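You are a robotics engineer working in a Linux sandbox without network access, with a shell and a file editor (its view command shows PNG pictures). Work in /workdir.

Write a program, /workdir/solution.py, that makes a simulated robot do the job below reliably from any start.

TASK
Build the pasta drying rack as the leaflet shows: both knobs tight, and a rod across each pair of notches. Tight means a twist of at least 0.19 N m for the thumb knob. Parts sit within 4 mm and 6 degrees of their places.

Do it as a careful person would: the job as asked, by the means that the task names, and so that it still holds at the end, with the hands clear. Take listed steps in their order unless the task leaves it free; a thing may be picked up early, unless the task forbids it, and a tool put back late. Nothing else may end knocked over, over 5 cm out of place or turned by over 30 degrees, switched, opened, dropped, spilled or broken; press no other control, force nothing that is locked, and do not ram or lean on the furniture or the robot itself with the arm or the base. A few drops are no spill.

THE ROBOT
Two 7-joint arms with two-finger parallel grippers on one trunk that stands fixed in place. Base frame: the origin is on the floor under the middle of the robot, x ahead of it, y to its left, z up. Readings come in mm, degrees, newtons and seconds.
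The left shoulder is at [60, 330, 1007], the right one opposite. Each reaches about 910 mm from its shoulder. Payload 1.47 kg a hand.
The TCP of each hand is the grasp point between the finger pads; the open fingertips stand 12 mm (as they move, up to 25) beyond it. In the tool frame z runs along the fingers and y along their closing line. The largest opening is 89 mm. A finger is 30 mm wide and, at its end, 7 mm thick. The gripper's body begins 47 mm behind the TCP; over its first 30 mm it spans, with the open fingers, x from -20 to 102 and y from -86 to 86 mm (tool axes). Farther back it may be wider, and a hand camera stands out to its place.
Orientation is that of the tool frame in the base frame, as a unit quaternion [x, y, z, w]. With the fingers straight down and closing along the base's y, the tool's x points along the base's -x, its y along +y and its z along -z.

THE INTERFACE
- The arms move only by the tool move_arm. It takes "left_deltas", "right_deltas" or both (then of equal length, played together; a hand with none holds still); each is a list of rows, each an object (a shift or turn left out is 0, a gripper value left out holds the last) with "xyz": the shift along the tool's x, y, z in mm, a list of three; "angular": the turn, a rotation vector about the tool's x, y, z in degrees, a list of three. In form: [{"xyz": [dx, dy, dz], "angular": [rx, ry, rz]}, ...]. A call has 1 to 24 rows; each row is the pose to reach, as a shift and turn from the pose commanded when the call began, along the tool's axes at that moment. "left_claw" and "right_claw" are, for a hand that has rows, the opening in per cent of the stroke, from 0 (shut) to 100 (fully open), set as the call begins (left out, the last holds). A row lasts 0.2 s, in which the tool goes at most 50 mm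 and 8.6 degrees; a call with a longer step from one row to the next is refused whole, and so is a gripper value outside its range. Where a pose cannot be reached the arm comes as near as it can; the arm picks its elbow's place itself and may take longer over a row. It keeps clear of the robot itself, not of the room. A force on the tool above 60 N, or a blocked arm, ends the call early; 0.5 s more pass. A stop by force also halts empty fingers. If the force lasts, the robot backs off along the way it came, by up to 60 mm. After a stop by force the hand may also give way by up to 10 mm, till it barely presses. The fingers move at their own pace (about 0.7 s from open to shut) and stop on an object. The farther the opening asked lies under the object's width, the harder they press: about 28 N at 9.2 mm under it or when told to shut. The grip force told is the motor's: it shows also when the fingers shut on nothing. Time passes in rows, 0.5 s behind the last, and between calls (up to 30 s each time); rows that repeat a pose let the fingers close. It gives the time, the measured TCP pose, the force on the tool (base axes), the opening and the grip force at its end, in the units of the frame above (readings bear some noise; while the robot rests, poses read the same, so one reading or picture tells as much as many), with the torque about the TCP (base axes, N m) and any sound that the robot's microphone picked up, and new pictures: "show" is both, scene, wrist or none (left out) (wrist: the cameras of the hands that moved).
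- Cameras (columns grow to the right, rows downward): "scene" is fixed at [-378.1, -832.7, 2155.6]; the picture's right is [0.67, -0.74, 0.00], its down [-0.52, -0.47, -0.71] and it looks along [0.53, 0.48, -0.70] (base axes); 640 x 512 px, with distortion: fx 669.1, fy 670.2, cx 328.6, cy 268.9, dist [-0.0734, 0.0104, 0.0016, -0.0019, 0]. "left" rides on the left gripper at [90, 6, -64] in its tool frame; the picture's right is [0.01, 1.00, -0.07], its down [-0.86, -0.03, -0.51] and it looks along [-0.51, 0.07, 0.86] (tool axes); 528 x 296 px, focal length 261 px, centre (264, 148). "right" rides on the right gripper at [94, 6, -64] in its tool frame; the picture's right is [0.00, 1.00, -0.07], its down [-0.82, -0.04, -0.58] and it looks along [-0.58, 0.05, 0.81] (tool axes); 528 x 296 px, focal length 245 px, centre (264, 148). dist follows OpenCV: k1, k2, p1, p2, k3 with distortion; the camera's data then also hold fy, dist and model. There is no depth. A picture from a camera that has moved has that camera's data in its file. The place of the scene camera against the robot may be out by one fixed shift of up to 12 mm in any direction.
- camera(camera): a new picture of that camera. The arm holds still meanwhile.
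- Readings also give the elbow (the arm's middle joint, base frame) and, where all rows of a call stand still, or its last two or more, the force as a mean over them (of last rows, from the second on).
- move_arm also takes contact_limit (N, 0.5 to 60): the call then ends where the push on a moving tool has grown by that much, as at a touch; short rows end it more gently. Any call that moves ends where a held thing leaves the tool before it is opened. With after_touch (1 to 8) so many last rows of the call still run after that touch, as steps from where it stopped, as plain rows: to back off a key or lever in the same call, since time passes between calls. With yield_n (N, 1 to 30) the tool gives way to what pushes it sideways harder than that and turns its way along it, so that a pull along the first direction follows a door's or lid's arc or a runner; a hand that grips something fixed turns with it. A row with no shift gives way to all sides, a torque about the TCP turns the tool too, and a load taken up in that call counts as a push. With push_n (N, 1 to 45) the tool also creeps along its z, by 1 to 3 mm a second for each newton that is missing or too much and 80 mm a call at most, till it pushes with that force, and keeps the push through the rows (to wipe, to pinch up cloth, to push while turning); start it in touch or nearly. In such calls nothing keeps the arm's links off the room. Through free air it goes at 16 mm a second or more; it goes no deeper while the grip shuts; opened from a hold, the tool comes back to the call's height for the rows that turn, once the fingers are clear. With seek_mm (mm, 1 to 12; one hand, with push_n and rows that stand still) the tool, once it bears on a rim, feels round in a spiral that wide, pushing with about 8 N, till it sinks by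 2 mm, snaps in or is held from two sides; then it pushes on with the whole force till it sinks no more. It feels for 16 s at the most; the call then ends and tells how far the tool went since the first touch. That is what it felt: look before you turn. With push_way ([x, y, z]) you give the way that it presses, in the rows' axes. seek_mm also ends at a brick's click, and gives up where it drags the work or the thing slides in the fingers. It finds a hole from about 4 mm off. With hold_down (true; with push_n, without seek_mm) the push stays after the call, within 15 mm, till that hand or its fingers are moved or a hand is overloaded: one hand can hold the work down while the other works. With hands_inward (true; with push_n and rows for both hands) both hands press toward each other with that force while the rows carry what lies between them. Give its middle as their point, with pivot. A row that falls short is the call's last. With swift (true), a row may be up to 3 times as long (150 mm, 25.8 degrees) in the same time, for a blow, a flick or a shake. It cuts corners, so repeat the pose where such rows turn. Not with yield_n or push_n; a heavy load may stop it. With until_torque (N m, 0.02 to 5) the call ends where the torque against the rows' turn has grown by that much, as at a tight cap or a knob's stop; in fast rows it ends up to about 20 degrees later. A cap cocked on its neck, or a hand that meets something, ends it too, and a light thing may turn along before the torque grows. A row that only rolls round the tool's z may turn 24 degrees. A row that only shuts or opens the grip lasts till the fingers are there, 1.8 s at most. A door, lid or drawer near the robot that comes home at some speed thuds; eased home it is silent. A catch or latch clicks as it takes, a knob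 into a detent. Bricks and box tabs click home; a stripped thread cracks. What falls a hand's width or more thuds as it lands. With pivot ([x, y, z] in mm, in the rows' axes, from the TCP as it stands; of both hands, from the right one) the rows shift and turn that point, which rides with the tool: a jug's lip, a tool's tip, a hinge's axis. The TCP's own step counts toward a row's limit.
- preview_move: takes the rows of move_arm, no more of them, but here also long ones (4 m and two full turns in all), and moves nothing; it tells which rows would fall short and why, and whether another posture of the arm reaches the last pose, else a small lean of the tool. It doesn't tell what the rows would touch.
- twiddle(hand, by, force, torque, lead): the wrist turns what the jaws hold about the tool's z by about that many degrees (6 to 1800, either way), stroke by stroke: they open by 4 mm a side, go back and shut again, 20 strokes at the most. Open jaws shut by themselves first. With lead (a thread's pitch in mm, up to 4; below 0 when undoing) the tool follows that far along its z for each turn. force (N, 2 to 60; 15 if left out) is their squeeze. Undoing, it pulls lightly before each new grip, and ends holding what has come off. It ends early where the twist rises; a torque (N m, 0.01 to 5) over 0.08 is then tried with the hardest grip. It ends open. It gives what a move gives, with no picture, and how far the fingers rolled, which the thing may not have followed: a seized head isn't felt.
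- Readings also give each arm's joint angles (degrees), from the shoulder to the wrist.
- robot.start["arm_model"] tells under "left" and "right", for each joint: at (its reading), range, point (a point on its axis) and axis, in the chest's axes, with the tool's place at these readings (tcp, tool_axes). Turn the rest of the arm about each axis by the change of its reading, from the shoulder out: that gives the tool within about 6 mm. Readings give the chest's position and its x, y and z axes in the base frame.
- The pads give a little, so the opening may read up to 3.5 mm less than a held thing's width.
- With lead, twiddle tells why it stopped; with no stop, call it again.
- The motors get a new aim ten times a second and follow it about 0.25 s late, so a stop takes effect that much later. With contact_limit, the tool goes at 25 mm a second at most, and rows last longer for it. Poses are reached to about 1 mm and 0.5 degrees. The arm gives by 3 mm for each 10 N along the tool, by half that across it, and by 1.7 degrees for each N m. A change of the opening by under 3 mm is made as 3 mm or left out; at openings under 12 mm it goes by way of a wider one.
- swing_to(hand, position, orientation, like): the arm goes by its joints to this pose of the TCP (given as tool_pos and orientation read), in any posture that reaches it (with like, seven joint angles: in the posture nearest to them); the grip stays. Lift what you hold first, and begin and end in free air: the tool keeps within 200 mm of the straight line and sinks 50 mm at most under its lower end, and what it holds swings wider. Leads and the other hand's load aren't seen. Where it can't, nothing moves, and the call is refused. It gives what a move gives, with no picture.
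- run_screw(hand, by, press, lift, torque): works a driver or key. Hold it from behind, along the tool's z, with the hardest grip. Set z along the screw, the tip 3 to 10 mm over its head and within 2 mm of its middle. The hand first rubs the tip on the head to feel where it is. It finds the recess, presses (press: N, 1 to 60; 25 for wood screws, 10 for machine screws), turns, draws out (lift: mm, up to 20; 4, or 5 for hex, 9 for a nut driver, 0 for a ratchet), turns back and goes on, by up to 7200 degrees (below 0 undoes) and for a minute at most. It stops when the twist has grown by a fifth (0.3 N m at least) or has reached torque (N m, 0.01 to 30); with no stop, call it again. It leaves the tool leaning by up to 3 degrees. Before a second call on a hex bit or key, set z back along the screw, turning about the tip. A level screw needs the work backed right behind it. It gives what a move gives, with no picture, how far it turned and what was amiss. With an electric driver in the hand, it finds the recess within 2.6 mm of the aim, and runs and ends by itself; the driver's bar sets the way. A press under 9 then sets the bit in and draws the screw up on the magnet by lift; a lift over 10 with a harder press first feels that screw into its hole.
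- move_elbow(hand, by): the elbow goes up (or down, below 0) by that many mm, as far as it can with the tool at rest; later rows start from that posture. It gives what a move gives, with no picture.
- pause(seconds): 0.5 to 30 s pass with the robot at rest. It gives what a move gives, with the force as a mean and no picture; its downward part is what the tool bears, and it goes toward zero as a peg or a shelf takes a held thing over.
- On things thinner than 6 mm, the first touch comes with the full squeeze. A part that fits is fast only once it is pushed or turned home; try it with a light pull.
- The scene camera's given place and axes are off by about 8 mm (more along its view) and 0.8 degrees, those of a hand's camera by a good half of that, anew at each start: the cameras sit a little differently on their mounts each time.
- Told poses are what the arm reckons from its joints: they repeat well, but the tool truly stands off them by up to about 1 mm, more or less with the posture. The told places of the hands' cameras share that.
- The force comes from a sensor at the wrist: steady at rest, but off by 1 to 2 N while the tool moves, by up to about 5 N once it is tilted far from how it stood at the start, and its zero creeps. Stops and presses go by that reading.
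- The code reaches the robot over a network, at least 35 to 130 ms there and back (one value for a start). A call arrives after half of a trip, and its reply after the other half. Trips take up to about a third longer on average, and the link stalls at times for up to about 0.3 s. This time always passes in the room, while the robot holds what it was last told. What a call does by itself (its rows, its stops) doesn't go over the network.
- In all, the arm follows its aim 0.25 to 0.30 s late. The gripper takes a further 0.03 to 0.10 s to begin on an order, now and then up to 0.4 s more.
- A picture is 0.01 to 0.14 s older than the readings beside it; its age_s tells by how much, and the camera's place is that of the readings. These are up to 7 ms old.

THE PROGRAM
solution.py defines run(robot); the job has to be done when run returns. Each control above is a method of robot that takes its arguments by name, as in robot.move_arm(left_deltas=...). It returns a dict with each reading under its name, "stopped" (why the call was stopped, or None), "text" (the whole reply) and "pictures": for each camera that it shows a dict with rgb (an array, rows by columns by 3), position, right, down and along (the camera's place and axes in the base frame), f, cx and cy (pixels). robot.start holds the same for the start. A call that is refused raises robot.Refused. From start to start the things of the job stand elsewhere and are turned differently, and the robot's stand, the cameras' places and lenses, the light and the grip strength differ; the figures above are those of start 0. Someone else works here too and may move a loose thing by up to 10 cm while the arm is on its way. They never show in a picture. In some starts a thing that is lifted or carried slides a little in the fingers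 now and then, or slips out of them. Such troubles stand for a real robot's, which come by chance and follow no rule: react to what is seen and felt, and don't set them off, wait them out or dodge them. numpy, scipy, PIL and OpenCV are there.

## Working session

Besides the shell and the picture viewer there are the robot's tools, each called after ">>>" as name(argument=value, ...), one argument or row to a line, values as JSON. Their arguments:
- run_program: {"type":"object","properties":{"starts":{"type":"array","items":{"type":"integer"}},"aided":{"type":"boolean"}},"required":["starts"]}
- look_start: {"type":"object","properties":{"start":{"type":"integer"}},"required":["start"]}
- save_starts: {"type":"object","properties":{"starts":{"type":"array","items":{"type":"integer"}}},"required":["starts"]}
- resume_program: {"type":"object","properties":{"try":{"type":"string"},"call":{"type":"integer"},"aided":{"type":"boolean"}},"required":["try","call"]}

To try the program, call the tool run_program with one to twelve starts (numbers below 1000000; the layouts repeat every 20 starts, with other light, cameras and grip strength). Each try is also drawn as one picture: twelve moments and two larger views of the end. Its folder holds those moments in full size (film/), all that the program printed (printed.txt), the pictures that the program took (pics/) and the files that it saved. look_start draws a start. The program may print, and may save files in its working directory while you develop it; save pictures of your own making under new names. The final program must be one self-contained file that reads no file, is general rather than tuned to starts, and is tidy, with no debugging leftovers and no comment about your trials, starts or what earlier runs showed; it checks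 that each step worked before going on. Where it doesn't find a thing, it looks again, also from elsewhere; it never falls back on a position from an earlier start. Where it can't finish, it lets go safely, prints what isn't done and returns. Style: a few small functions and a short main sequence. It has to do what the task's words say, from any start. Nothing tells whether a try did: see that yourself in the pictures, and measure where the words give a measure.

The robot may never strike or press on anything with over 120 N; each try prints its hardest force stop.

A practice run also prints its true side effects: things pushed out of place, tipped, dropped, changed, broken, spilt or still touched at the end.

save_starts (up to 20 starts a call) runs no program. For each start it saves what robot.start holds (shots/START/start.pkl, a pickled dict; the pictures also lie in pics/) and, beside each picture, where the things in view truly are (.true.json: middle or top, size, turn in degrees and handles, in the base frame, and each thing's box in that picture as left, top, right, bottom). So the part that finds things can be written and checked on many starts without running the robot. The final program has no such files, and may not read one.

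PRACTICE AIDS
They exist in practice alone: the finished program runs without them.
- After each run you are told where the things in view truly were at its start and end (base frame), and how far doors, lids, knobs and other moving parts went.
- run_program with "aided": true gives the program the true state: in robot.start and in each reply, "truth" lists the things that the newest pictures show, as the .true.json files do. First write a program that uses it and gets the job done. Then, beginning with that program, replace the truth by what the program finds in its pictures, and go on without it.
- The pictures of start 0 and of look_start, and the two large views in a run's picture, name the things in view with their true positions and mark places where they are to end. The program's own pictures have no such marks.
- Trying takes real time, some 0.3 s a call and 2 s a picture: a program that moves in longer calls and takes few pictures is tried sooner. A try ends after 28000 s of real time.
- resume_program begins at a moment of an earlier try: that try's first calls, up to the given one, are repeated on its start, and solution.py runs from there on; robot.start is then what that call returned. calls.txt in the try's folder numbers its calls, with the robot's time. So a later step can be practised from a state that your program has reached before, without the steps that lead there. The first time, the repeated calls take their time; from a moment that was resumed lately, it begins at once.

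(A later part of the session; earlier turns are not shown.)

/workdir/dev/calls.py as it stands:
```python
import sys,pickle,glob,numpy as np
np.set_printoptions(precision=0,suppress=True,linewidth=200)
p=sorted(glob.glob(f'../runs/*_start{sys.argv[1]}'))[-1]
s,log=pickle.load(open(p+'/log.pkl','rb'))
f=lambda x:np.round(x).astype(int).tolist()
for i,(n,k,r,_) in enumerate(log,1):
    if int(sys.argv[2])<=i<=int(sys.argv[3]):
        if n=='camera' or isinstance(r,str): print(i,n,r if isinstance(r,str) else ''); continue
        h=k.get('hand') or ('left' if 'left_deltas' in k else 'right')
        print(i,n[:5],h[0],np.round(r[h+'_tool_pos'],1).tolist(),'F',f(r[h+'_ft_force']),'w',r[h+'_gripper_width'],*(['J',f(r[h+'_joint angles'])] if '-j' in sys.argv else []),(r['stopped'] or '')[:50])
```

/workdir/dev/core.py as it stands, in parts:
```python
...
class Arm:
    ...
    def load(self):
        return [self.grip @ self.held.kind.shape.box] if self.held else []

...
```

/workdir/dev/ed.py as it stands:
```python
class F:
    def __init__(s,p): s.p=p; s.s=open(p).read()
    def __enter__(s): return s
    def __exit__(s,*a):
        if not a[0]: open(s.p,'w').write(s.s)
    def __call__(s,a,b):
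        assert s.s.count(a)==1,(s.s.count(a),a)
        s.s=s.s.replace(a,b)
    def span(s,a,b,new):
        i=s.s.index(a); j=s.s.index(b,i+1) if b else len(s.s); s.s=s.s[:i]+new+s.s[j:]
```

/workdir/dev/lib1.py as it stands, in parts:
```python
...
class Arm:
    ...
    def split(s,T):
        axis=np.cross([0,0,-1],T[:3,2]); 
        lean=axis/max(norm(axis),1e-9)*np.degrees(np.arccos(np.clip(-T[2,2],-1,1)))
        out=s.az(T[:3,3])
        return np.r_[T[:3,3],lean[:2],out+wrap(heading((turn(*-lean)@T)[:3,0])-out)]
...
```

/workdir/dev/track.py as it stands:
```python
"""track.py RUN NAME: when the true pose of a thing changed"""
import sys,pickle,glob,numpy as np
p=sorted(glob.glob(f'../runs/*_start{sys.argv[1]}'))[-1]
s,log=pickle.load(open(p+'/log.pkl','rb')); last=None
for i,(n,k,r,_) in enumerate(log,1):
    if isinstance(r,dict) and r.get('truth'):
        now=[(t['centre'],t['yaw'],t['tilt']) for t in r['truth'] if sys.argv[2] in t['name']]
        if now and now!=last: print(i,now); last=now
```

>>> run_program(
  starts=[244,245,246,248,249,250,251,254,256,257,258,259],
  aided=true,
)

```text
start 244: the program ran to its end; ended at 1146 s after 511 calls; force stops 0; side effects: none; picture: runs/027_start244/film.png
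truly, at the start (base frame, mm): green marble base middle [410.0, 37.0, 753.0], turned 165.0 degrees; rack post middle [547.0, 420.0, 846.0], turned 85.0 degrees; notched crossbar middle [317.0, 457.0, 750.0], turned -99.0 degrees; rack post middle [537.0, 303.0, 846.0], turned -95.0 degrees; notched crossbar middle [418.0, 362.0, 758.0], turned -95.0 degrees; drying rod middle [319.0, -241.0, 763.0], turned 8.0 degrees; drying rod middle [358.0, -235.0, 763.0], turned 8.0 degrees; drying rod middle [399.0, -229.0, 763.0], turned -172.0 degrees; drying rod middle [438.0, -223.0, 763.0], turned -172.0 degrees; drying rod middle [477.0, -218.0, 763.0], turned -172.0 degrees; drying rod middle [517.0, -212.0, 763.0], turned -172.0 degrees; thumb knob middle [577.0, 218.0, 750.0], turned -147.0 degrees; thumb knob middle [366.0, 255.0, 757.0], turned -67.0 degrees; purple drying mat middle [418.0, -226.0, 750.0], turned -82.0 degrees; blue drying mat middle [459.0, 359.0, 751.0], turned -95.0 degrees; pasta rack leaflet middle [713.0, -11.0, 877.0], turned -94.0 degrees
truly, at the end (base frame, mm): green marble base middle [410.0, 37.0, 753.0], turned 165.0 degrees; rack post middle [325.0, 60.0, 848.0], turned 77.0 degrees; notched crossbar middle [325.0, 60.0, 925.0], turned 75.0 degrees; rack post middle [494.0, 15.0, 848.0], turned -105.0 degrees; notched crossbar middle [494.0, 15.0, 925.0], turned 75.0 degrees; drying rod middle [419.0, 72.0, 930.0], turned 75.0 degrees; drying rod middle [384.0, -56.0, 930.0], turned 75.0 degrees; drying rod middle [393.0, -26.0, 930.0], turned -105.0 degrees; drying rod middle [401.0, 4.0, 930.0], turned -105.0 degrees; drying rod middle [436.0, 131.0, 930.0], turned -105.0 degrees; drying rod middle [428.0, 101.0, 930.0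], turned -105.0 degrees; thumb knob middle [494.0, 15.0, 946.0], turned 78.0 degrees; thumb knob middle [325.0, 60.0, 946.0], turned -96.0 degrees; blue drying mat middle [461.0, 357.0, 751.0], turned -94.0 degrees
Setback: a crossbar is no longer where it was.
The rack is built.

start 245: the program ran to its end; ended at 1145 s after 510 calls; force stops 0; side effects: none; picture: runs/027_start245/film.png
truly, at the start (base frame, mm): green marble base middle [414.0, 13.0, 744.0], turned -88.0 degrees; rack post middle [485.0, 380.0, 836.0], turned 93.0 degrees; notched crossbar middle [311.0, 302.0, 749.0], turned -87.0 degrees; rack post middle [492.0, 265.0, 836.0], turned -87.0 degrees; notched crossbar middle [367.0, 305.0, 749.0], turned -87.0 degrees; drying rod middle [331.0, -279.0, 754.0], turned 0.0 degrees; drying rod middle [372.0, -280.0, 754.0], turned 0.0 degrees; drying rod middle [415.0, -280.0, 754.0], turned 180.0 degrees; drying rod middle [456.0, -280.0, 754.0], turned 180.0 degrees; drying rod middle [497.0, -280.0, 754.0], turned 180.0 degrees; drying rod middle [538.0, -280.0, 754.0], turned 180.0 degrees; thumb knob middle [556.0, 290.0, 744.0], turned -66.0 degrees; thumb knob middle [521.0, 316.0, 748.0], turned -116.0 degrees; blue drying mat middle [407.0, 308.0, 742.0], turned -87.0 degrees; purple drying mat middle [435.0, -280.0, 741.0], turned -90.0 degrees; pasta rack leaflet middle [692.0, -69.0, 857.0], turned -92.0 degrees
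truly, at the end (base frame, mm): green marble base middle [413.0, 13.0, 744.0], turned -88.0 degrees; rack post middle [411.0, 100.0, 838.0], turned 94.0 degrees; notched crossbar middle [410.0, 100.0, 915.0], turned 2.0 degrees; rack post middle [417.0, -73.0, 838.0], turned -177.0 degrees; notched crossbar middle [416.0, -73.0, 915.0], turned -178.0 degrees; drying rod middle [348.0, 11.0, 920.0], turned -178.0 degrees; drying rod middle [379.0, 13.0, 920.0], turned -178.0 degrees; drying rod middle [317.0, 10.0, 920.0], turned 2.0 degrees; drying rod middle [478.0, 15.0, 920.0], turned 2.0 degrees; drying rod middle [509.0, 17.0, 920.0], turned 2.0 degrees; drying rod middle [448.0, 14.0, 920.0], turned 2.0 degrees; thumb knob middle [410.0, 100.0, 935.0], turned -50.0 degrees; thumb knob middle [417.0, -73.0, 935.0], turned 178.0 degrees; blue drying mat middle [407.0, 308.0, 742.0], turned -87.0 degrees
The rack is built.

start 246: the program ran to its end; ended at 1208 s after 502 calls; force stops 0; side effects: none; picture: runs/027_start246/film.png
truly, at the start (base frame, mm): green marble base middle [533.0, 104.0, 759.0], turned -173.0 degrees; rack post middle [598.0, 408.0, 849.0], turned 86.0 degrees; notched crossbar middle [420.0, 354.0, 764.0], turned -94.0 degrees; rack post middle [590.0, 295.0, 849.0], turned -94.0 degrees; notched crossbar middle [474.0, 350.0, 764.0], turned -94.0 degrees; drying rod middle [413.0, -322.0, 768.0], turned 11.0 degrees; drying rod middle [449.0, -315.0, 768.0], turned 11.0 degrees; drying rod middle [487.0, -308.0, 768.0], turned -169.0 degrees; drying rod middle [524.0, -301.0, 768.0], turned -169.0 degrees; drying rod middle [560.0, -294.0, 768.0], turned -169.0 degrees; drying rod middle [596.0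, -288.0, 768.0], turned -169.0 degrees; thumb knob middle [663.0, 287.0, 755.0], turned 14.0 degrees; thumb knob middle [661.0, 242.0, 755.0], turned 102.0 degrees; blue drying mat middle [513.0, 348.0, 757.0], turned -94.0 degrees; purple drying mat middle [505.0, -305.0, 756.0], turned -79.0 degrees
truly, at the end (base frame, mm): green marble base middle [542.0, 140.0, 759.0], turned 151.0 degrees; rack post middle [468.0, 182.0, 851.0], turned 61.0 degrees; notched crossbar middle [469.0, 182.0, 926.0], turned 60.0 degrees; rack post middle [616.0, 99.0, 851.0], turned -119.0 degrees; notched crossbar middle [616.0, 99.0, 926.0], turned 60.0 degrees; drying rod middle [560.0, 169.0, 930.0], turned 60.0 degrees; drying rod middle [496.0, 59.0, 930.0], turned 61.0 degrees; drying rod middle [574.0, 196.0, 930.0], turned 61.0 degrees; drying rod middle [511.0, 85.0, 930.0], turned -119.0 degrees; drying rod middle [588.0, 222.0, 930.0], turned 61.0 degrees; drying rod middle [525.0, 111.0, 930.0], turned -119.0 degrees; thumb knob middle [616.0, 99.0, 945.0], turned 165.0 degrees; thumb knob middle [468.0, 182.0, 945.0], turned -114.0 degrees
The rack is built.

start 248: the program ran to its end; ended at 1264 s after 552 calls; force stops 0; side effects: none; picture: runs/027_start248/film.png
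truly, at the start (base frame, mm): green marble base middle [591.0, 118.0, 753.0], turned -170.0 degrees; rack post middle [639.0, 482.0, 852.0], turned 11.0 degrees; notched crossbar middle [455.0, 394.0, 758.0], turned -85.0 degrees; rack post middle [650.0, 359.0, 852.0], turned -85.0 degrees; notched crossbar middle [515.0, 399.0, 758.0], turned -85.0 degrees; drying rod middle [521.0, -283.0, 762.0], turned 18.0 degrees; drying rod middle [556.0, -271.0, 762.0], turned 18.0 degrees; drying rod middle [593.0, -259.0, 762.0], turned -162.0 degrees; drying rod middle [629.0, -247.0, 762.0], turned -162.0 degrees; drying rod middle [665.0, -236.0, 762.0], turned -162.0 degrees; drying rod middle [700.0, -224.0, 762.0], turned -162.0 degrees; thumb knob middle [748.0, 280.0, 749.0], turned -162.0 degrees; thumb knob middle [593.0, 289.0, 757.0], turned -143.0 degrees; purple drying mat middle [610.0, -253.0, 749.0], turned -72.0 degrees; blue drying mat middle [558.0, 402.0, 751.0], turned -85.0 degrees
truly, at the end (base frame, mm): green marble base middle [591.0, 118.0, 753.0], turned -170.0 degrees; rack post middle [499.0, 102.0, 854.0], turned 11.0 degrees; notched crossbar middle [499.0, 102.0, 935.0], turned 100.0 degrees; rack post middle [682.0, 134.0, 854.0], turned -78.0 degrees; notched crossbar middle [683.0, 134.0, 935.0], turned 100.0 degrees; drying rod middle [585.0, 154.0, 941.0], turned 100.0 degrees; drying rod middle [607.0, 17.0, 941.0], turned 100.0 degrees; drying rod middle [578.0, 188.0, 941.0], turned 100.0 degrees; drying rod middle [601.0, 49.0, 941.0], turned -80.0 degrees; drying rod middle [573.0, 219.0, 940.0], turned 100.0 degrees; drying rod middle [597.0, 82.0, 941.0], turned -80.0 degrees; thumb knob middle [499.0, 102.0, 957.0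], turned 102.0 degrees; thumb knob middle [682.0, 134.0, 957.0], turned 44.0 degrees
Setback: there is no knob that can be taken.
The rack is built.

start 249: the program ran to its end; ended at 1199 s after 533 calls; force stops 0; side effects: none; picture: runs/027_start249/film.png
truly, at the start (base frame, mm): green marble base middle [584.0, 55.0, 763.0], turned -57.0 degrees; rack post middle [683.0, 423.0, 862.0], turned 84.0 degrees; notched crossbar middle [483.0, 371.0, 768.0], turned -96.0 degrees; rack post middle [669.0, 298.0, 862.0], turned -96.0 degrees; notched crossbar middle [543.0, 364.0, 768.0], turned -96.0 degrees; drying rod middle [444.0, -232.0, 772.0], turned -5.0 degrees; drying rod middle [483.0, -235.0, 772.0], turned -5.0 degrees; drying rod middle [521.0, -238.0, 772.0], turned -5.0 degrees; drying rod middle [560.0, -241.0, 772.0], turned -5.0 degrees; drying rod middle [600.0, -244.0, 772.0], turned 175.0 degrees; drying rod middle [639.0, -247.0, 772.0], turned 175.0 degrees; thumb knob middle [708.0, 250.0, 767.0], turned 103.0 degrees; thumb knob middle [554.0, 221.0, 760.0], turned 75.0 degrees; purple drying mat middle [542.0, -240.0, 759.0], turned -95.0 degrees
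truly, at the end (base frame, mm): green marble base middle [584.0, 55.0, 763.0], turned -57.0 degrees; rack post middle [532.0, 133.0, 864.0], turned 35.0 degrees; notched crossbar middle [533.0, 133.0, 947.0], turned -147.0 degrees; rack post middle [636.0, -23.0, 864.0], turned -146.0 degrees; notched crossbar middle [636.0, -23.0, 947.0], turned -147.0 degrees; drying rod middle [497.0, -2.0, 952.0], turned -147.0 degrees; drying rod middle [525.0, 17.0, 952.0], turned -147.0 degrees; drying rod middle [553.0, 36.0, 952.0], turned -147.0 degrees; drying rod middle [615.0, 76.0, 952.0], turned 33.0 degrees; drying rod middle [643.0, 94.0, 952.0], turned 33.0 degrees; drying rod middle [672.0, 113.0, 952.0], turned 33.0 degrees; thumb knob middle [636.0, -23.0, 969.0], turned 127.0 degrees; thumb knob middle [532.0, 133.0, 969.0], turned 44.0 degrees
Setback: a rod is no longer where it was.
The rack is built.

start 250: the program ran to its end; ended at 2406 s after 1312 calls; force stops 0; side effects: none; picture: runs/027_start250/film.png
truly, at the start (base frame, mm): green marble base middle [474.0, 38.0, 745.0], turned 3.0 degrees; rack post middle [549.0, 437.0, 835.0], turned -94.0 degrees; notched crossbar middle [371.0, 381.0, 750.0], turned -93.0 degrees; rack post middle [543.0, 324.0, 835.0], turned -93.0 degrees; notched crossbar middle [426.0, 378.0, 750.0], turned -93.0 degrees; drying rod middle [319.0, -296.0, 754.0], turned -173.0 degrees; drying rod middle [361.0, -291.0, 754.0], turned -173.0 degrees; drying rod middle [404.0, -286.0, 754.0], turned -173.0 degrees; drying rod middle [446.0, -281.0, 754.0], turned -173.0 degrees; drying rod middle [486.0, -277.0, 754.0], turned 7.0 degrees; drying rod middle [529.0, -272.0, 754.0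], turned 7.0 degrees; thumb knob middle [545.0, 224.0, 741.0], turned -157.0 degrees; thumb knob middle [577.0, 295.0, 749.0], turned 24.0 degrees; purple drying mat middle [424.0, -284.0, 742.0], turned -83.0 degrees; blue drying mat middle [465.0, 375.0, 743.0], turned -93.0 degrees; pasta rack leaflet middle [747.0, 172.0, 865.0], turned -92.0 degrees
truly, at the end (base frame, mm): green marble base middle [483.0, 41.0, 745.0], turned 2.0 degrees; rack post middle [398.0, 38.0, 837.0], turned -177.0 degrees; notched crossbar middle [397.0, 38.0, 913.0], turned 92.0 degrees; rack post middle [562.0, 50.0, 838.0], turned -88.0 degrees; notched crossbar middle [557.0, 56.0, 913.0], turned 92.0 degrees; drying rod middle [319.0, -296.0, 754.0], turned -173.0 degrees; drying rod middle [361.0, -291.0, 754.0], turned -173.0 degrees; drying rod middle [404.0, -286.0, 754.0], turned -173.0 degrees; drying rod middle [446.0, -281.0, 754.0], turned -173.0 degrees; drying rod middle [486.0, -277.0, 754.0], turned 7.0 degrees; drying rod middle [529.0, -272.0, 754.0], turned 7.0 degrees; thumb knob middle [398.0, 38.0, 933.0], turned 79.0 degrees; thumb knob middle [555.0, 58.0, 938.0], turned -116.0 degrees; blue drying mat middle [465.0, 375.0, 743.0], turned -93.0 degrees
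Setback: a knob is no longer where it was.
Setback: there is no knob that can be taken.
Setback: there is no knob that can be taken.
Setback: a knob is no longer where it was.
Setback: there is no knob that can be taken.
Setback: a knob is no longer where it was.
Setback: there is no knob that can be taken.
Not done: knob, rod, rod, rod, rod, rod, rod.

start 251: the program ran to its end; ended at 1224 s after 506 calls; force stops 0; side effects: none; picture: runs/027_start251/film.png
truly, at the start (base frame, mm): green marble base middle [432.0, 37.0, 753.0], turned -87.0 degrees; rack post middle [463.0, 423.0, 844.0], turned 94.0 degrees; notched crossbar middle [292.0, 343.0, 758.0], turned -86.0 degrees; rack post middle [472.0, 309.0, 844.0], turned -86.0 degrees; notched crossbar middle [347.0, 347.0, 758.0], turned -86.0 degrees; drying rod middle [354.0, -349.0, 765.0], turned 13.0 degrees; drying rod middle [396.0, -339.0, 765.0], turned 13.0 degrees; drying rod middle [437.0, -329.0, 765.0], turned 13.0 degrees; drying rod middle [479.0, -319.0, 765.0], turned 13.0 degrees; drying rod middle [522.0, -309.0, 765.0], turned -167.0 degrees; drying rod middle [563.0, -299.0, 765.0], turned -167.0 degrees; thumb knob middle [504.0, 350.0, 757.0], turned -126.0 degrees; thumb knob middle [456.0, 252.0, 757.0], turned -45.0 degrees; purple drying mat middle [459.0, -324.0, 751.0], turned -77.0 degrees; blue drying mat middle [387.0, 350.0, 751.0], turned -86.0 degrees; pasta rack leaflet middle [709.0, 142.0, 877.0], turned -82.0 degrees
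truly, at the end (base frame, mm): green marble base middle [432.0, 37.0, 753.0], turned -87.0 degrees; rack post middle [427.0, 123.0, 846.0], turned 94.0 degrees; notched crossbar middle [428.0, 123.0, 922.0], turned 3.0 degrees; rack post middle [437.0, -48.0, 846.0], turned -175.0 degrees; notched crossbar middle [437.0, -48.0, 922.0], turned -177.0 degrees; drying rod middle [467.0, 39.0, 926.0], turned -177.0 degrees; drying rod middle [338.0, 33.0, 926.0], turned -177.0 degrees; drying rod middle [368.0, 34.0, 926.0], turned -177.0 degrees; drying rod middle [399.0, 35.0, 926.0], turned -177.0 degrees; drying rod middle [497.0, 41.0, 926.0], turned 3.0 degrees; thumb knob middle [437.0, -48.0, 942.0], turned -125.0 degrees; thumb knob middle [427.0, 123.0, 942.0], turned -79.0 degrees; blue drying mat middle [387.0, 350.0, 751.0], turned -85.0 degrees; purple drying mat middle [459.0, -324.0, 751.0], turned -77.0 degrees
The rack is built.

start 254: the program ran to its end; ended at 1071 s after 460 calls; force stops 0; side effects: none; picture: runs/027_start254/film.png
truly, at the start (base frame, mm): green marble base middle [597.0, -21.0, 754.0], turned 55.0 degrees; rack post middle [612.0, 332.0, 842.0], turned 91.0 degrees; notched crossbar middle [442.0, 265.0, 758.0], turned -89.0 degrees; rack post middle [613.0, 221.0, 842.0], turned -89.0 degrees; notched crossbar middle [495.0, 266.0, 758.0], turned -89.0 degrees; drying rod middle [496.0, -353.0, 764.0], turned -165.0 degrees; drying rod middle [533.0, -343.0, 764.0], turned -165.0 degrees; drying rod middle [569.0, -333.0, 764.0], turned -165.0 degrees; drying rod middle [606.0, -323.0, 764.0], turned -165.0 degrees; drying rod middle [641.0, -314.0, 764.0], turned 15.0 degrees; drying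 rod middle [677.0, -303.0, 764.0], turned 15.0 degrees; thumb knob middle [688.0, 224.0, 750.0], turned 97.0 degrees; thumb knob middle [541.0, 352.0, 757.0], turned -11.0 degrees; purple drying mat middle [587.0, -328.0, 751.0], turned -75.0 degrees; blue drying mat middle [534.0, 266.0, 752.0], turned -89.0 degrees
truly, at the end (base frame, mm): green marble base middle [597.0, -21.0, 754.0], turned 55.0 degrees; rack post middle [645.0, 48.0, 844.0], turned 56.0 degrees; notched crossbar middle [645.0, 48.0, 917.0], turned -34.0 degrees; rack post middle [550.0, -89.0, 844.0], turned -125.0 degrees; notched crossbar middle [550.0, -89.0, 917.0], turned -34.0 degrees; drying rod middle [624.0, -41.0, 921.0], turned -35.0 degrees; drying rod middle [521.0, 31.0, 921.0], turned -35.0 degrees; drying rod middle [649.0, -56.0, 921.0], turned -35.0 degrees; drying rod middle [546.0, 15.0, 921.0], turned -34.0 degrees; drying rod middle [570.0, -2.0, 921.0], turned 145.0 degrees; drying rod middle [673.0, -75.0, 921.0], turned 145.0 degrees; thumb knob middle [645.0, 48.0, 936.0], turned 40.0 degrees; thumb knob middle [550.0, -89.0, 936.0], turned -133.0 degrees
The rack is built.

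start 256: the program ran to its end; ended at 1283 s after 582 calls; force stops 0; side effects: none; picture: runs/027_start256/film.png
truly, at the start (base frame, mm): green marble base middle [423.0, -15.0, 751.0], turned -17.0 degrees; rack post middle [502.0, 322.0, 851.0], turned -2.0 degrees; notched crossbar middle [308.0, 253.0, 757.0], turned -91.0 degrees; rack post middle [500.0, 198.0, 851.0], turned -91.0 degrees; notched crossbar middle [368.0, 252.0, 757.0], turned -91.0 degrees; drying rod middle [322.0, -369.0, 760.0], turned 15.0 degrees; drying rod middle [359.0, -360.0, 760.0], turned 15.0 degrees; drying rod middle [396.0, -350.0, 760.0], turned 15.0 degrees; drying rod middle [432.0, -340.0, 760.0], turned 15.0 degrees; drying rod middle [471.0, -330.0, 760.0], turned -165.0 degrees; drying rod middle [507.0, -320.0, 760.0], turned -165.0 degrees; thumb knob middle [451.0, 342.0, 756.0], turned 10.0 degrees; thumb knob middle [532.0, 133.0, 756.0], turned -8.0 degrees; blue drying mat middle [412.0, 251.0, 749.0], turned -91.0 degrees; purple drying mat middle [415.0, -345.0, 747.0], turned -75.0 degrees; pasta rack leaflet middle [701.0, -86.0, 868.0], turned -96.0 degrees
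truly, at the end (base frame, mm): green marble base middle [423.0, -15.0, 751.0], turned -17.0 degrees; rack post middle [334.0, 13.0, 853.0], turned -17.0 degrees; notched crossbar middle [334.0, 14.0, 936.0], turned -107.0 degrees; rack post middle [513.0, -43.0, 853.0], turned -107.0 degrees; notched crossbar middle [513.0, -43.0, 936.0], turned -107.0 degrees; drying rod middle [434.0, 21.0, 941.0], turned 73.0 degrees; drying rod middle [392.0, -113.0, 941.0], turned 72.0 degrees; drying rod middle [444.0, 54.0, 941.0], turned 73.0 degrees; drying rod middle [402.0, -82.0, 941.0], turned 72.0 degrees; drying rod middle [412.0, -50.0, 941.0], turned -107.0 degrees; drying rod middle [454.0, 85.0, 941.0], turned -107.0 degrees; thumb knob middle [513.0, -43.0, 958.0], turned 147.0 degrees; thumb knob middle [334.0, 13.0, 958.0], turned 61.0 degrees; purple drying mat middle [415.0, -345.0, 747.0], turned -75.0 degrees
Setback: the fingers do not get round a crossbar.
The rack is built.

start 257: the program ran to its end; ended at 1200 s after 513 calls; force stops 0; side effects: none; picture: runs/027_start257/film.png
truly, at the start (base frame, mm): green marble base middle [510.0, 23.0, 751.0], turned -58.0 degrees; rack post middle [640.0, 388.0, 846.0], turned -17.0 degrees; notched crossbar middle [445.0, 364.0, 756.0], turned -104.0 degrees; rack post middle [612.0, 272.0, 846.0], turned -104.0 degrees; notched crossbar middle [501.0, 350.0, 756.0], turned -104.0 degrees; drying rod middle [406.0, -299.0, 761.0], turned 158.0 degrees; drying rod middle [440.0, -314.0, 761.0], turned 158.0 degrees; drying rod middle [473.0, -327.0, 761.0], turned -22.0 degrees; drying rod middle [507.0, -341.0, 761.0], turned -22.0 degrees; drying rod middle [542.0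, -356.0, 761.0], turned -22.0 degrees; drying rod middle [576.0, -370.0, 761.0], turned -22.0 degrees; thumb knob middle [578.0, 247.0, 755.0], turned -94.0 degrees; thumb knob middle [681.0, 377.0, 755.0], turned -32.0 degrees; purple drying mat middle [491.0, -335.0, 748.0], turned -112.0 degrees; blue drying mat middle [541.0, 341.0, 749.0], turned -104.0 degrees; pasta rack leaflet middle [833.0, 12.0, 872.0], turned -84.0 degrees
truly, at the end (base frame, mm): green marble base middle [510.0, 23.0, 751.0], turned -58.0 degrees; rack post middle [463.0, 99.0, 848.0], turned -56.0 degrees; notched crossbar middle [463.0, 99.0, 927.0], turned -148.0 degrees; rack post middle [557.0, -53.0, 848.0], turned -147.0 degrees; notched crossbar middle [557.0, -53.0, 927.0], turned -148.0 degrees; drying rod middle [480.0, 5.0, 931.0], turned -148.0 degrees; drying rod middle [595.0, 75.0, 931.0], turned -148.0 degrees; drying rod middle [453.0, -13.0, 931.0], turned 32.0 degrees; drying rod middle [567.0, 58.0, 931.0], turned 32.0 degrees; drying rod middle [427.0, -30.0, 931.0], turned 32.0 degrees; drying rod middle [540.0, 41.0, 931.0], turned 32.0 degrees; thumb knob middle [463.0, 99.0, 947.0], turned -134.0 degrees; thumb knob middle [557.0, -53.0, 947.0], turned -4.0 degrees
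Setback: a crossbar did not come up.
The rack is built.

start 258: the program ran to its end; ended at 1216 s after 500 calls; force stops 0; side effects: none; picture: runs/027_start258/film.png
truly, at the start (base frame, mm): green marble base middle [491.0, -37.0, 758.0], turned -83.0 degrees; rack post middle [568.0, 354.0, 856.0], turned -180.0 degrees; notched crossbar middle [373.0, 296.0, 763.0], turned -94.0 degrees; rack post middle [558.0, 231.0, 856.0], turned -94.0 degrees; notched crossbar middle [432.0, 292.0, 763.0], turned -94.0 degrees; drying rod middle [329.0, -362.0, 768.0], turned -178.0 degrees; drying rod middle [367.0, -361.0, 768.0], turned -178.0 degrees; drying rod middle [404.0, -360.0, 768.0], turned -178.0 degrees; drying rod middle [442.0, -359.0, 768.0], turned -178.0 degrees; drying rod middle [479.0, -357.0, 768.0], turned 2.0 degrees; drying rod middle [517.0, -356.0, 768.0], turned 2.0 degrees; thumb knob middle [510.0, 205.0, 762.0], turned -81.0 degrees; thumb knob middle [581.0, 156.0, 762.0], turned -88.0 degrees; purple drying mat middle [423.0, -359.0, 754.0], turned -88.0 degrees; blue drying mat middle [475.0, 289.0, 756.0], turned -94.0 degrees; pasta rack leaflet middle [752.0, 25.0, 884.0], turned -86.0 degrees
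truly, at the end (base frame, mm): green marble base middle [491.0, -37.0, 758.0], turned -83.0 degrees; rack post middle [480.0, 55.0, 858.0], turned -172.0 degrees; notched crossbar middle [480.0, 55.0, 939.0], turned -173.0 degrees; rack post middle [502.0, -129.0, 858.0], turned -172.0 degrees; notched crossbar middle [502.0, -128.0, 939.0], turned -173.0 degrees; drying rod middle [528.0, -32.0, 944.0], turned 7.0 degrees; drying rod middle [389.0, -49.0, 944.0], turned 7.0 degrees; drying rod middle [560.0, -29.0, 944.0], turned 7.0 degrees; drying rod middle [422.0, -45.0, 944.0], turned 7.0 degrees; drying rod middle [455.0, -41.0, 944.0], turned -173.0 degrees; drying rod middle [593.0, -25.0, 944.0], turned -173.0 degrees; thumb knob middle [502.0, -129.0, 961.0], turned 129.0 degrees; thumb knob middle [480.0, 55.0, 961.0], turned 121.0 degrees; purple drying mat middle [423.0, -359.0, 754.0], turned -88.0 degrees
The rack is built.

start 259: the program ran to its end; ended at 1138 s after 488 calls; force stops 0; side effects: none; picture: runs/027_start259/film.png
truly, at the start (base frame, mm): green marble base middle [511.0, 31.0, 756.0], turned 5.0 degrees; rack post middle [581.0, 403.0, 854.0], turned 88.0 degrees; notched crossbar middle [390.0, 338.0, 762.0], turned -92.0 degrees; rack post middle [577.0, 281.0, 854.0], turned -92.0 degrees; notched crossbar middle [449.0, 336.0, 762.0], turned -92.0 degrees; drying rod middle [389.0, -235.0, 765.0], turned 5.0 degrees; drying rod middle [428.0, -232.0, 765.0], turned -175.0 degrees; drying rod middle [466.0, -228.0, 765.0], turned -175.0 degrees; drying rod middle [503.0, -224.0, 765.0], turned -175.0 degrees; drying rod middle [540.0, -221.0, 765.0], turned 5.0 degrees; drying rod middle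 [579.0, -217.0, 765.0], turned -175.0 degrees; thumb knob middle [595.0, 223.0, 761.0], turned -77.0 degrees; thumb knob middle [496.0, 189.0, 752.0], turned 166.0 degrees; purple drying mat middle [484.0, -226.0, 752.0], turned -85.0 degrees; blue drying mat middle [492.0, 335.0, 754.0], turned -92.0 degrees; pasta rack leaflet middle [777.0, -9.0, 871.0], turned -94.0 degrees
truly, at the end (base frame, mm): green marble base middle [511.0, 31.0, 756.0], turned 5.0 degrees; rack post middle [419.0, 24.0, 856.0], turned 5.0 degrees; notched crossbar middle [419.0, 24.0, 937.0], turned 95.0 degrees; rack post middle [603.0, 38.0, 856.0], turned -85.0 degrees; notched crossbar middle [603.0, 39.0, 937.0], turned 95.0 degrees; drying rod middle [508.0, 68.0, 942.0], turned 95.0 degrees; drying rod middle [519.0, -70.0, 942.0], turned -85.0 degrees; drying rod middle [505.0, 100.0, 942.0], turned -85.0 degrees; drying rod middle [503.0, 133.0, 942.0], turned -85.0 degrees; drying rod middle [515.0, -5.0, 942.0], turned 95.0 degrees; drying rod middle [517.0, -38.0, 942.0], turned -85.0 degrees; thumb knob middle [603.0, 38.0, 959.0], turned 113.0 degrees; thumb knob middle [419.0, 24.0, 959.0], turned -123.0 degrees
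The rack is built.
```

```bash
cd /workdir/dev; python3 chk.py 027 | cut -c4-; python3 track.py 246 base | cut -c1-100; (python3 replay.py 027_start250 0 700 -v > rp/027_start250.txt 2>&1 &) ; python3 replay.py 027_start248 0 420 > rp/027_start248.txt 2>&1; python3 track.py 250 base | cut -c1-100
```

```text
_start244 base moved 0mm 0d | post 1.0mm 2d |sbar 1.2mm 0d |knob 1.0mm 0d | rod 1.5mm 0d
_start245 base moved 1mm 0d | post 1.4mm 2d |sbar 1.0mm 0d |knob 1.4mm 0d | rod 1.4mm 0d
_start246 base moved 37mm 324d | post 0.8mm 0d |sbar 1.3mm 1d |knob 0.9mm 0d | rod 1.7mm 1d
_start248 base moved 0mm 0d | post 1.0mm 2d |sbar 0.8mm 0d |knob 0.8mm 0d | rod 2.2mm 0d
_start249 base moved 0mm 0d | post 0.8mm 2d |sbar 0.7mm 0d |knob 0.6mm 0d | rod 1.7mm 0d
_start250 base moved 9mm -1d | post 7.7mm 1d |sbar 15.4mm 1d |knob 18.9mm 6d | rod 442.5mm 4d
_start251 base moved 0mm 0d | post 0.8mm 2d |sbar 0.8mm 0d |knob 0.8mm 0d | rod 1.9mm 0d
_start254 base moved 0mm 0d | post 0.8mm 1d |sbar 1.1mm 1d |knob 1.4mm 0d | rod 1.8mm 1d
_start256 base moved 0mm 0d | post 0.8mm 0d |sbar 1.5mm 0d |knob 1.0mm 0d | rod 1.6mm 1d
_start257 base moved 0mm 0d | post 0.4mm 2d |sbar 0.5mm 0d |knob 0.4mm 0d | rod 1.5mm 0d
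_start258 base moved 0mm 0d | post 0.4mm 1d |sbar 0.7mm 0d |knob 0.4mm 0d | rod 0.9mm 0d
_start259 base moved 0mm 0d | post 0.5mm 0d |sbar 0.7mm 0d |knob 0.5mm 0d | rod 1.4mm 0d
1 [([533.0, 104.0, 759.0], -173.0, 0)]
236 [([533.0, 103.0, 759.0], -174.0, 0)]
239 [([534.0, 98.0, 759.0], -178.0, 0)]
264 [([534.0, 98.0, 759.0], -179.0, 0)]
300 [([534.0, 99.0, 759.0], -180.0, 0)]
303 [([535.0, 115.0, 759.0], 169.0, 0)]
306 [([541.0, 136.0, 759.0], 155.0, 0)]
309 [([542.0, 140.0, 759.0], 151.0, 0)]
1 [([474.0, 38.0, 745.0], 3.0, 0)]
224 [([474.0, 37.0, 745.0], 3.0, 0)]
244 [([474.0, 37.0, 745.0], 2.0, 0)]
247 [([475.0, 29.0, 745.0], -3.0, 0)]
298 [([483.0, 41.0, 745.0], 2.0, 0)]
```

```bash
cd /workdir/dev && cat > tw.py <<'E'
"""tw.py RUN: the tightening calls"""
import sys,pickle,glob,numpy as np
from scipy.spatial.transform import Rotation as Ro
for p in sorted(glob.glob(f'../runs/{sys.argv[1]}*')):
    s,log=pickle.load(open(p+'/log.pkl','rb')); o=[]; prev=s
    for i,(n,k,r,_) in enumerate(log,1):
        if isinstance(r,str): continue
        if n=='twiddle' and r['stopped'] or 'until_torque' in k:
            h=k.get('hand') or ('left' if 'left_deltas' in k else 'right')
            d=(Ro.from_quat(prev[h+'_orientation']).inv()*Ro.from_quat(r[h+'_orientation'])).as_rotvec(degrees=True)[2]
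            b=[t['yaw'] for t in r.get('truth') or [] if 'base' in t['name']]
            o.append(f"| {i} tw b{b[0] if b else 0:.0f}" if n=='twiddle' else f"[{k['until_torque']} {'STOP' if r['stopped'] else ''} {d:.0f}d T{r[h+'_torque'][2]:.2f} b{b[0] if b else 0:.0f}]")
        if 'left_orientation' in r: prev=r
    print(p[17:],*o)
E
python3 tw.py 027
```

```text
244 | 265 tw b165 [0.26 STOP 11d T-0.03 b165] | 329 tw b165 [0.26 STOP 11d T-0.03 b165]
245 | 241 tw b-88 [0.26 STOP 10d T-0.02 b-88] | 317 tw b-88 [0.26 STOP 11d T-0.01 b-88]
246 | 236 tw b-174 [0.26 STOP 12d T0.00 b-178] | 300 tw b-180 [0.26  17d T0.11 b169] [0.26  17d T0.22 b155] [0.24 STOP 3d T0.00 b151]
248 | 323 tw b-170 [0.26 STOP 8d T0.01 b-170] | 376 tw b-170 [0.26 STOP 8d T0.01 b-170]
249 | 235 tw b-57 [0.26  16d T0.26 b-57] [0.26 STOP 4d T0.01 b-57] | 306 tw b-57 [0.26 STOP 6d T0.00 b-57]
250 | 244 tw b2 [0.26 STOP 7d T0.01 b-3] | 298 tw b2 [0.26  17d T0.01 b2] [0.26  17d T0.00 b2] [0.24  17d T0.01 b2] [0.22  17d T0.00 b2] [0.21  17d T0.00 b2]
251 | 257 tw b-87 [0.26 STOP 9d T0.00 b-87] | 320 tw b-87 [0.26 STOP 7d T0.02 b-87]
254 | 229 tw b55 [0.26 STOP 8d T0.00 b55] | 293 tw b55 [0.26 STOP 12d T0.00 b55]
256 | 316 tw b-17 [0.26 STOP 10d T0.02 b-17] | 392 tw b-17 [0.26 STOP 8d T0.02 b-17]
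257 | 268 tw b-58 [0.26 STOP 8d T-0.02 b-58] | 332 tw b-58 [0.26 STOP 8d T-0.02 b-58]
258 | 244 tw b-83 [0.26 STOP 6d T-0.02 b-83] | 310 tw b-83 [0.26 STOP 6d T-0.01 b-83]
259 | 239 tw b5 [0.26 STOP 9d T-0.01 b5] | 292 tw b5 [0.26 STOP 14d T-0.02 b5]
```

```bash
cd /workdir/dev && awk '$1>=247 && $1<=360' rp/027_start250.txt | cut -c1-210; python3 calls.py 250 268 300 | cut -c1-120; python3 track.py 250 knob | awk '$1>=268 && $1<=330' | cut -c1-130 | tail -12
```

```text
247 STOP move_arm stopped in row 3 (left hand): the torque grew by the amount asked; the commanded pose is now the measured one
253 base 2v 0.92/278 d8.7 e[-0.3 -0.9  0.5] y-3 t0 | post 2v 0.90/304 d9.1 e[-0.1 -0.3 -1. ] y-93 t4 | cros 2v 0.85/860 d2.0 e[-0.4 -0.6 -0.3] y87 t4 | cros 2v 0.87/913 d1.0 e[-0.1 -0.5 -0.2] y88 t0
264 cros 2v 0.85/931 d0.3 e[-0.5 -0.4 -0.3] y87 t4 | cros 2v 0.86/944 d0.2 e[-0.9 -0.8 -0.3] y87 t0
264 pick knob left [576.3 294.7 751.6] e[-0.6 -0.1 -1.3] y24 t0
284 set_in knob left lean2 slip [ 0.7 -0.  -0.4] -1.6 e[0.8 0.1 0.4] y72 t2 pecks [4.8 0. ]
290 cros 2v 0.83/851 d1.8 e[-0.2 -0.8 -0.6] y87 t4 | cros 2v 0.88/949 d0.4 e[-0.7 -0.7 -0.7] y87 t0
290 seat 6 knob True [-0.1  0.1  5. ] [ 1.1 -0.1 -0.2]
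298 STOP twiddle the grip shut on nothing
298 twiddle ['fingers rolled: 200.0', 'stopped: the grip shut on nothing']
319 knob 1v 0.56/105 d3.0 e[  3.8 -51.4  -4.1] y-116 t6
319 >> Setback: a knob is no longer where it was.
327 rack not in place
342 base 2v 0.58/269 d2.2 e[ -6.3 -11.6   0.5] y2 t0 | post 2v 0.62/304 d2.2 e[  6.2 -11.1  -1.7] y-88 t6 | cros 2v 0.46/937 d1.2 e[ 10.1 -25.2  -1.7] y92 t6 | cros 2v 0.88/995 d0.2 e[-0.4 -0.6 -0.7] y92 t0 | k
268 swing l [574.9, 290.8, 838.0] F [0, 1, 0] w 47.3 
269 camera 
270 move_ l [575.2, 290.0, 831.1] F [0, 1, 0] w 47.3 
271 move_ l [576.5, 293.2, 769.0] F [0, 0, 0] w 47.3 
272 camera 
273 move_ l [576.6, 293.1, 769.1] F [0, 1, 1] w 26.4 
274 move_ l [576.7, 293.4, 796.7] F [0, 0, 0] w 26.4 
275 swing l [593.7, 293.1, 913.2] F [-1, 0, 0] w 26.4 
276 swing l [576.5, 293.6, 1036.1] F [0, 1, 0] w 26.4 
277 swing l [559.7, 10.1, 987.7] F [0, 1, 0] w 26.4 
278 camera 
279 move_ l [558.8, 11.0, 987.3] F [0, 1, 0] w 26.4 
280 move_ l [558.9, 3.5, 987.1] F [0, 1, 0] w 26.4 
281 move_ l [559.7, 3.7, 963.8] F [0, 1, 1] w 26.4 stopped in row 11 (left hand): the force on the to
282 move_ l [558.2, 3.4, 967.0] F [0, 1, 0] w 26.4 
283 move_ l [559.7, 11.7, 968.4] F [0, 1, 0] w 26.4 
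284 move_ l [559.1, 11.2, 959.0] F [-1, 0, 0] w 26.4 stopped in row 5 (left hand): the force on the too
285 move_ l [559.2, 11.2, 959.0] F [0, 1, 0] w 36.0 
286 move_ l [557.5, 11.1, 1029.1] F [0, 1, 0] w 36.0 
287 swing l [457.0, 72.5, 1097.1] F [0, 1, 1] w 36.0 
288 camera 
289 swing l [492.6, -16.2, 1096.7] F [0, 0, 0] w 36.0 
290 camera 
291 move_ l [492.6, -16.0, 1096.8] F [0, 0, 0] w 46.1 
292 swing l [559.5, 9.0, 1029.5] F [0, 1, 0] w 46.1 
293 camera 
294 move_ l [559.3, 9.5, 1021.5] F [0, 0, 0] w 46.1 
295 move_ l [559.5, 9.6, 960.0] F [0, 0, 0] w 46.1 
296 camera 
297 move_ l [559.4, 9.7, 959.9] F [0, 1, 0] w 46.1 
298 twidd l [559.3, 10.7, 955.4] F [0, 0, 0] w 0.0 the grip shut on nothing
299 move_ l [558.9, 10.4, 955.7] F [0, 0, 0] w 0.0 
300 move_ l [559.3, 10.9, 955.7] F [0, 1, 0] w 0.0 
274 [([390.0, 34.0, 933.0], 74.0, 0), ([576.0, 295.0, 776.0], 24.0, 0)]
275 [([390.0, 34.0, 933.0], 74.0, 0), ([593.0, 295.0, 893.0], 24.0, 0)]
276 [([390.0, 34.0, 933.0], 74.0, 0), ([576.0, 295.0, 1016.0], 24.0, 0)]
277 [([390.0, 34.0, 933.0], 74.0, 0), ([559.0, 10.0, 967.0], 72.0, 2)]
279 [([390.0, 34.0, 933.0], 74.0, 0), ([558.0, 11.0, 967.0], 72.0, 3)]
280 [([390.0, 34.0, 933.0], 74.0, 0), ([559.0, 4.0, 967.0], 72.0, 3)]
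281 [([390.0, 34.0, 933.0], 74.0, 0), ([559.0, 4.0, 943.0], 72.0, 4)]
282 [([390.0, 34.0, 933.0], 74.0, 0), ([558.0, 4.0, 947.0], 72.0, 3)]
283 [([390.0, 34.0, 933.0], 74.0, 0), ([559.0, 12.0, 948.0], 72.0, 3)]
284 [([390.0, 34.0, 933.0], 74.0, 0), ([559.0, 12.0, 939.0], 72.0, 3)]
285 [([390.0, 34.0, 933.0], 74.0, 0), ([559.0, 10.0, 938.0], 73.0, 4)]
298 [([398.0, 38.0, 933.0], 79.0, 0), ([555.0, 58.0, 938.0], -116.0, 6)]
```

```bash
cd /workdir/dev && python3 - <<'E'
import pickle
s,log=pickle.load(open('../runs/027_start250/log.pkl','rb'))
for i in (297,298):
    r=log[i-1][2]; print(i,' ; '.join(l for l in r['text'].split('\n') if not l.startswith('right') and 'chest' not in l)[:700])
for i,(n,k,r,_) in enumerate(log[:300],1):
    if n=='twiddle': print(i,r['t'],[l for l in r['text'].split('\n') if 'roll' in l],log[i-2][2]['t'],r['left_joint angles'][6],log[i-2][2]['left_joint angles'][6])
E
python3 show.py 250 293 296 319 325 >/dev/null
```

```text
297 t: 650.2 ; left_tool_pos: [559.4, 9.7, 959.9] ; left_orientation: [1.0, -0.003, -0.002, -0.002] ; left_ft_force: [-0.3, 0.7, 0.5] ; left_torque: [-0.1, -0.04, 0.01] ; left_gripper_width: 46.1 ; left_grasp_force: 0.1 ; left_joint angles: [33.8, 24.7, -1.4, 85.3, 0.6, 70.3, 32.1] ; left_elbow: [202.2, 237.1, 1250.9] ; left joints allow a turn about the tool's z of: [220.0, -150.0]
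298 t: 670.9 ; left_tool_pos: [559.3, 10.7, 955.4] ; left_orientation: [0.984, -0.176, -0.002, 0.003] ; left_ft_force: [-0.1, 0.5, 0.5] ; left_mean force: [-0.06, 0.5, 0.47] ; left_torque: [-0.07, -0.01, 0.0] ; left_gripper_width: 0.0 ; left_grasp_force: 22.9 ; left_joint angles: [29.4, 24.5, 3.8, 86.5, -1.2, 69.1, 13.0] ; left_elbow: [206.1, 244.0, 1252.0] ; fingers rolled: 200.0 ; strokes: 2 ; stopped: the grip shut on nothing
224 451.1 ['fingers rolled: 1000.0'] 389.3 -150.1 -48.3
234 526.7 ['fingers rolled: 1000.0'] 464.4 -148.6 -47.8
244 554.2 ['fingers rolled: 63.0'] 540.0 -144.8 -47.6
298 670.9 ['fingers rolled: 200.0'] 650.2 13.0 32.1
```

View /workdir/dev/a.png

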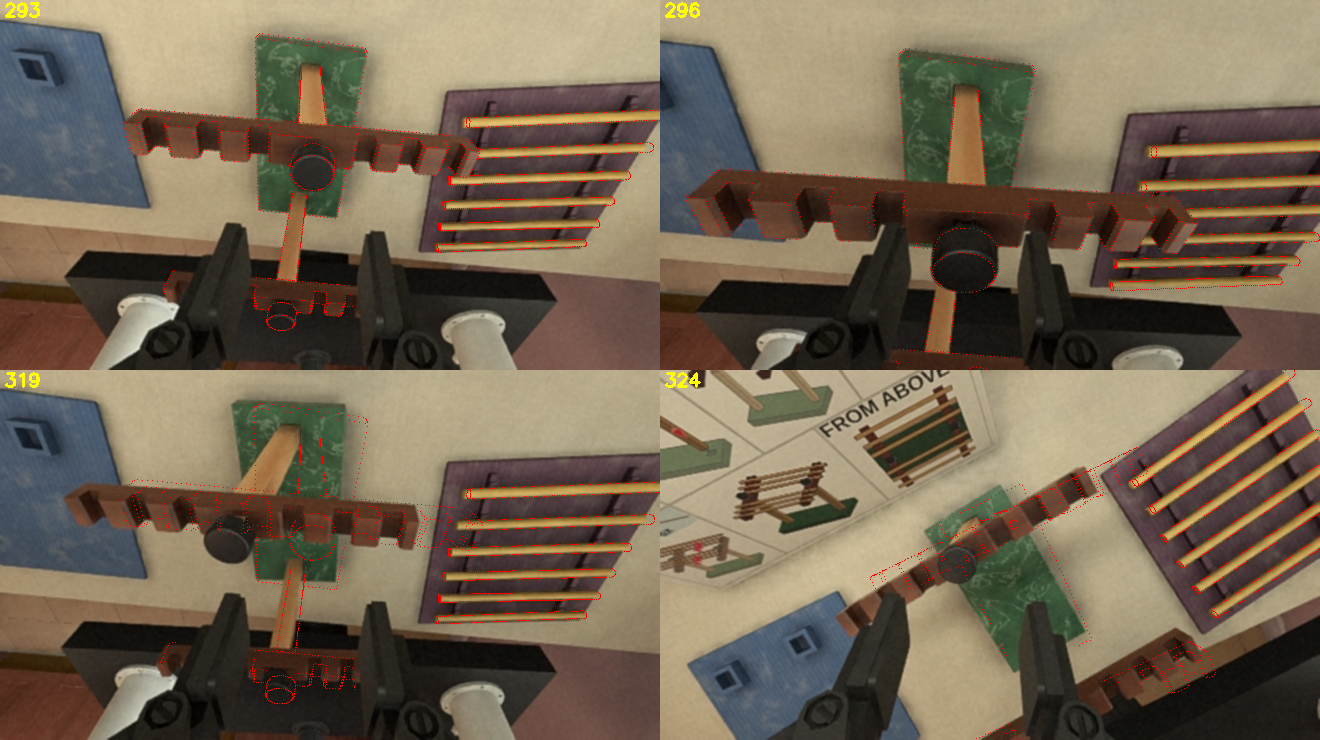

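```bash
cd /workdir/dev && python3 - <<'E'
from ed import F
with F('tw.py') as r:
    r('''            o.append(''','''            near=lambda n:min([t for t in r['truth'] if n in t['name']],key=lambda t:np.linalg.norm(np.subtract(t['centre'],r[h+'_tool_pos'])))['yaw']
            rel=near('crossbar')-near('thumb knob')
            if n=='twiddle': r0=rel
            o.append(''')
    r('''b{b[0] if b else 0:.0f}]")''','''b{b[0] if b else 0:.0f} k{(rel-r0+180)%360-180:.0f}]")''')
E
python3 tw.py 027 | sed 's/0.26 STOP/S/g' | head -8
cat > ../solution.py <<'E'
import numpy as np
def run(robot):
    def show(tag,r):
        T=r['truth']; near=lambda n:min([t for t in T if n in t['name']],key=lambda t:np.linalg.norm(np.subtract(t['centre'],r['left_tool_pos'])))['yaw']
        print(tag,bool(r['stopped']),r['left_torque'][2],'base',near('marble'),'k',near('crossbar')-near('thumb knob'),[t['tilt'] for t in T if 'post' in t['name']],r['left_joint angles'][6])
    show('0',robot.start)
    for i in range(3):
        robot.move_arm(left_deltas=[{}]*5,left_claw=0)
        show('fast',robot.move_arm(left_deltas=[{'angular':[0,0,14]}],until_torque=.26))
        robot.move_arm(left_deltas=[{}]*5,left_claw=40)
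E
```

```text
244 | 265 tw b165 [S 11d T-0.03 b165 k8] | 329 tw b165 [S 11d T-0.03 b165 k3]
245 | 241 tw b-88 [S 10d T-0.02 b-88 k4] | 317 tw b-88 [S 11d T-0.01 b-88 k9]
246 | 236 tw b-174 [S 12d T0.00 b-178 k2] | 300 tw b-180 [0.26  17d T0.11 b169 k3] [0.26  17d T0.22 b155 k4] [0.24 STOP 3d T0.00 b151 k7]
248 | 323 tw b-170 [S 8d T0.01 b-170 k7] | 376 tw b-170 [S 8d T0.01 b-170 k2]
249 | 235 tw b-57 [0.26  16d T0.26 b-57 k2] [S 4d T0.01 b-57 k9] | 306 tw b-57 [S 6d T0.00 b-57 k5]
250 | 244 tw b2 [S 7d T0.01 b-3 k3] | 298 tw b2 [0.26  17d T0.01 b2 k0] [0.26  17d T0.00 b2 k0] [0.24  17d T0.01 b2 k0] [0.22  17d T0.00 b2 k0] [0.21  17d T0.00 b2 k0]
251 | 257 tw b-87 [S 9d T0.00 b-87 k7] | 320 tw b-87 [S 7d T0.02 b-87 k7]
254 | 229 tw b55 [S 8d T0.00 b55 k9] | 293 tw b55 [S 12d T0.00 b55 k4]
```

>>> resume_program(
  try="027_start246",
  call=301,
  aided=true,
)

```text
start 246: the program ran to its end; ended at 866 s after 9 calls; force stops 0; side effects: the hand isn't clear of pasta knob; picture: runs/028_start246/film.png
truly, at the start (base frame, mm): green marble base middle [533.0, 104.0, 759.0], turned -173.0 degrees; rack post middle [598.0, 408.0, 849.0], turned 86.0 degrees; notched crossbar middle [420.0, 354.0, 764.0], turned -94.0 degrees; rack post middle [590.0, 295.0, 849.0], turned -94.0 degrees; notched crossbar middle [474.0, 350.0, 764.0], turned -94.0 degrees; drying rod middle [413.0, -322.0, 768.0], turned 11.0 degrees; drying rod middle [449.0, -315.0, 768.0], turned 11.0 degrees; drying rod middle [487.0, -308.0, 768.0], turned -169.0 degrees; drying rod middle [524.0, -301.0, 768.0], turned -169.0 degrees; drying rod middle [560.0, -294.0, 768.0], turned -169.0 degrees; drying rod middle [596.0, -288.0, 768.0], turned -169.0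 degrees; thumb knob middle [663.0, 287.0, 755.0], turned 14.0 degrees; thumb knob middle [661.0, 242.0, 755.0], turned 102.0 degrees; blue drying mat middle [513.0, 348.0, 757.0], turned -94.0 degrees; purple drying mat middle [505.0, -305.0, 756.0], turned -79.0 degrees
truly, at the end (base frame, mm): green marble base middle [539.0, 136.0, 759.0], turned 154.0 degrees; rack post middle [462.0, 172.0, 851.0], turned 64.0 degrees; notched crossbar middle [462.0, 172.0, 926.0], turned 64.0 degrees; rack post middle [615.0, 99.0, 851.0], turned -118.0 degrees; notched crossbar middle [616.0, 99.0, 926.0], turned 61.0 degrees; drying rod middle [413.0, -322.0, 768.0], turned 11.0 degrees; drying rod middle [449.0, -315.0, 768.0], turned 11.0 degrees; drying rod middle [487.0, -308.0, 768.0], turned -169.0 degrees; drying rod middle [524.0, -301.0, 768.0], turned -169.0 degrees; drying rod middle [560.0, -294.0, 768.0], turned -169.0 degrees; drying rod middle [596.0, -288.0, 768.0], turned -169.0 degrees; thumb knob middle [615.0, 99.0, 945.0], turned 167.0 degrees; thumb knob middle [462.0, 172.0, 945.0], turned -111.0 degrees; pasta rack leaflet middle [823.0, 142.0, 885.0], turned -98.0 degrees; blue drying mat middle [524.0, 348.0, 757.0], turned -95.0 degrees
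0 False -0.01 base -180.0 k 248.0 [0, 0] 77.9
fast True 0.0 base 174.0 k 252.0 [3, 0] 68.0
fast False 0.05 base 166.0 k -106.0 [1, 0] 54.9
fast False 0.12 base 154.0 k -105.0 [3, 1] 41.7
```

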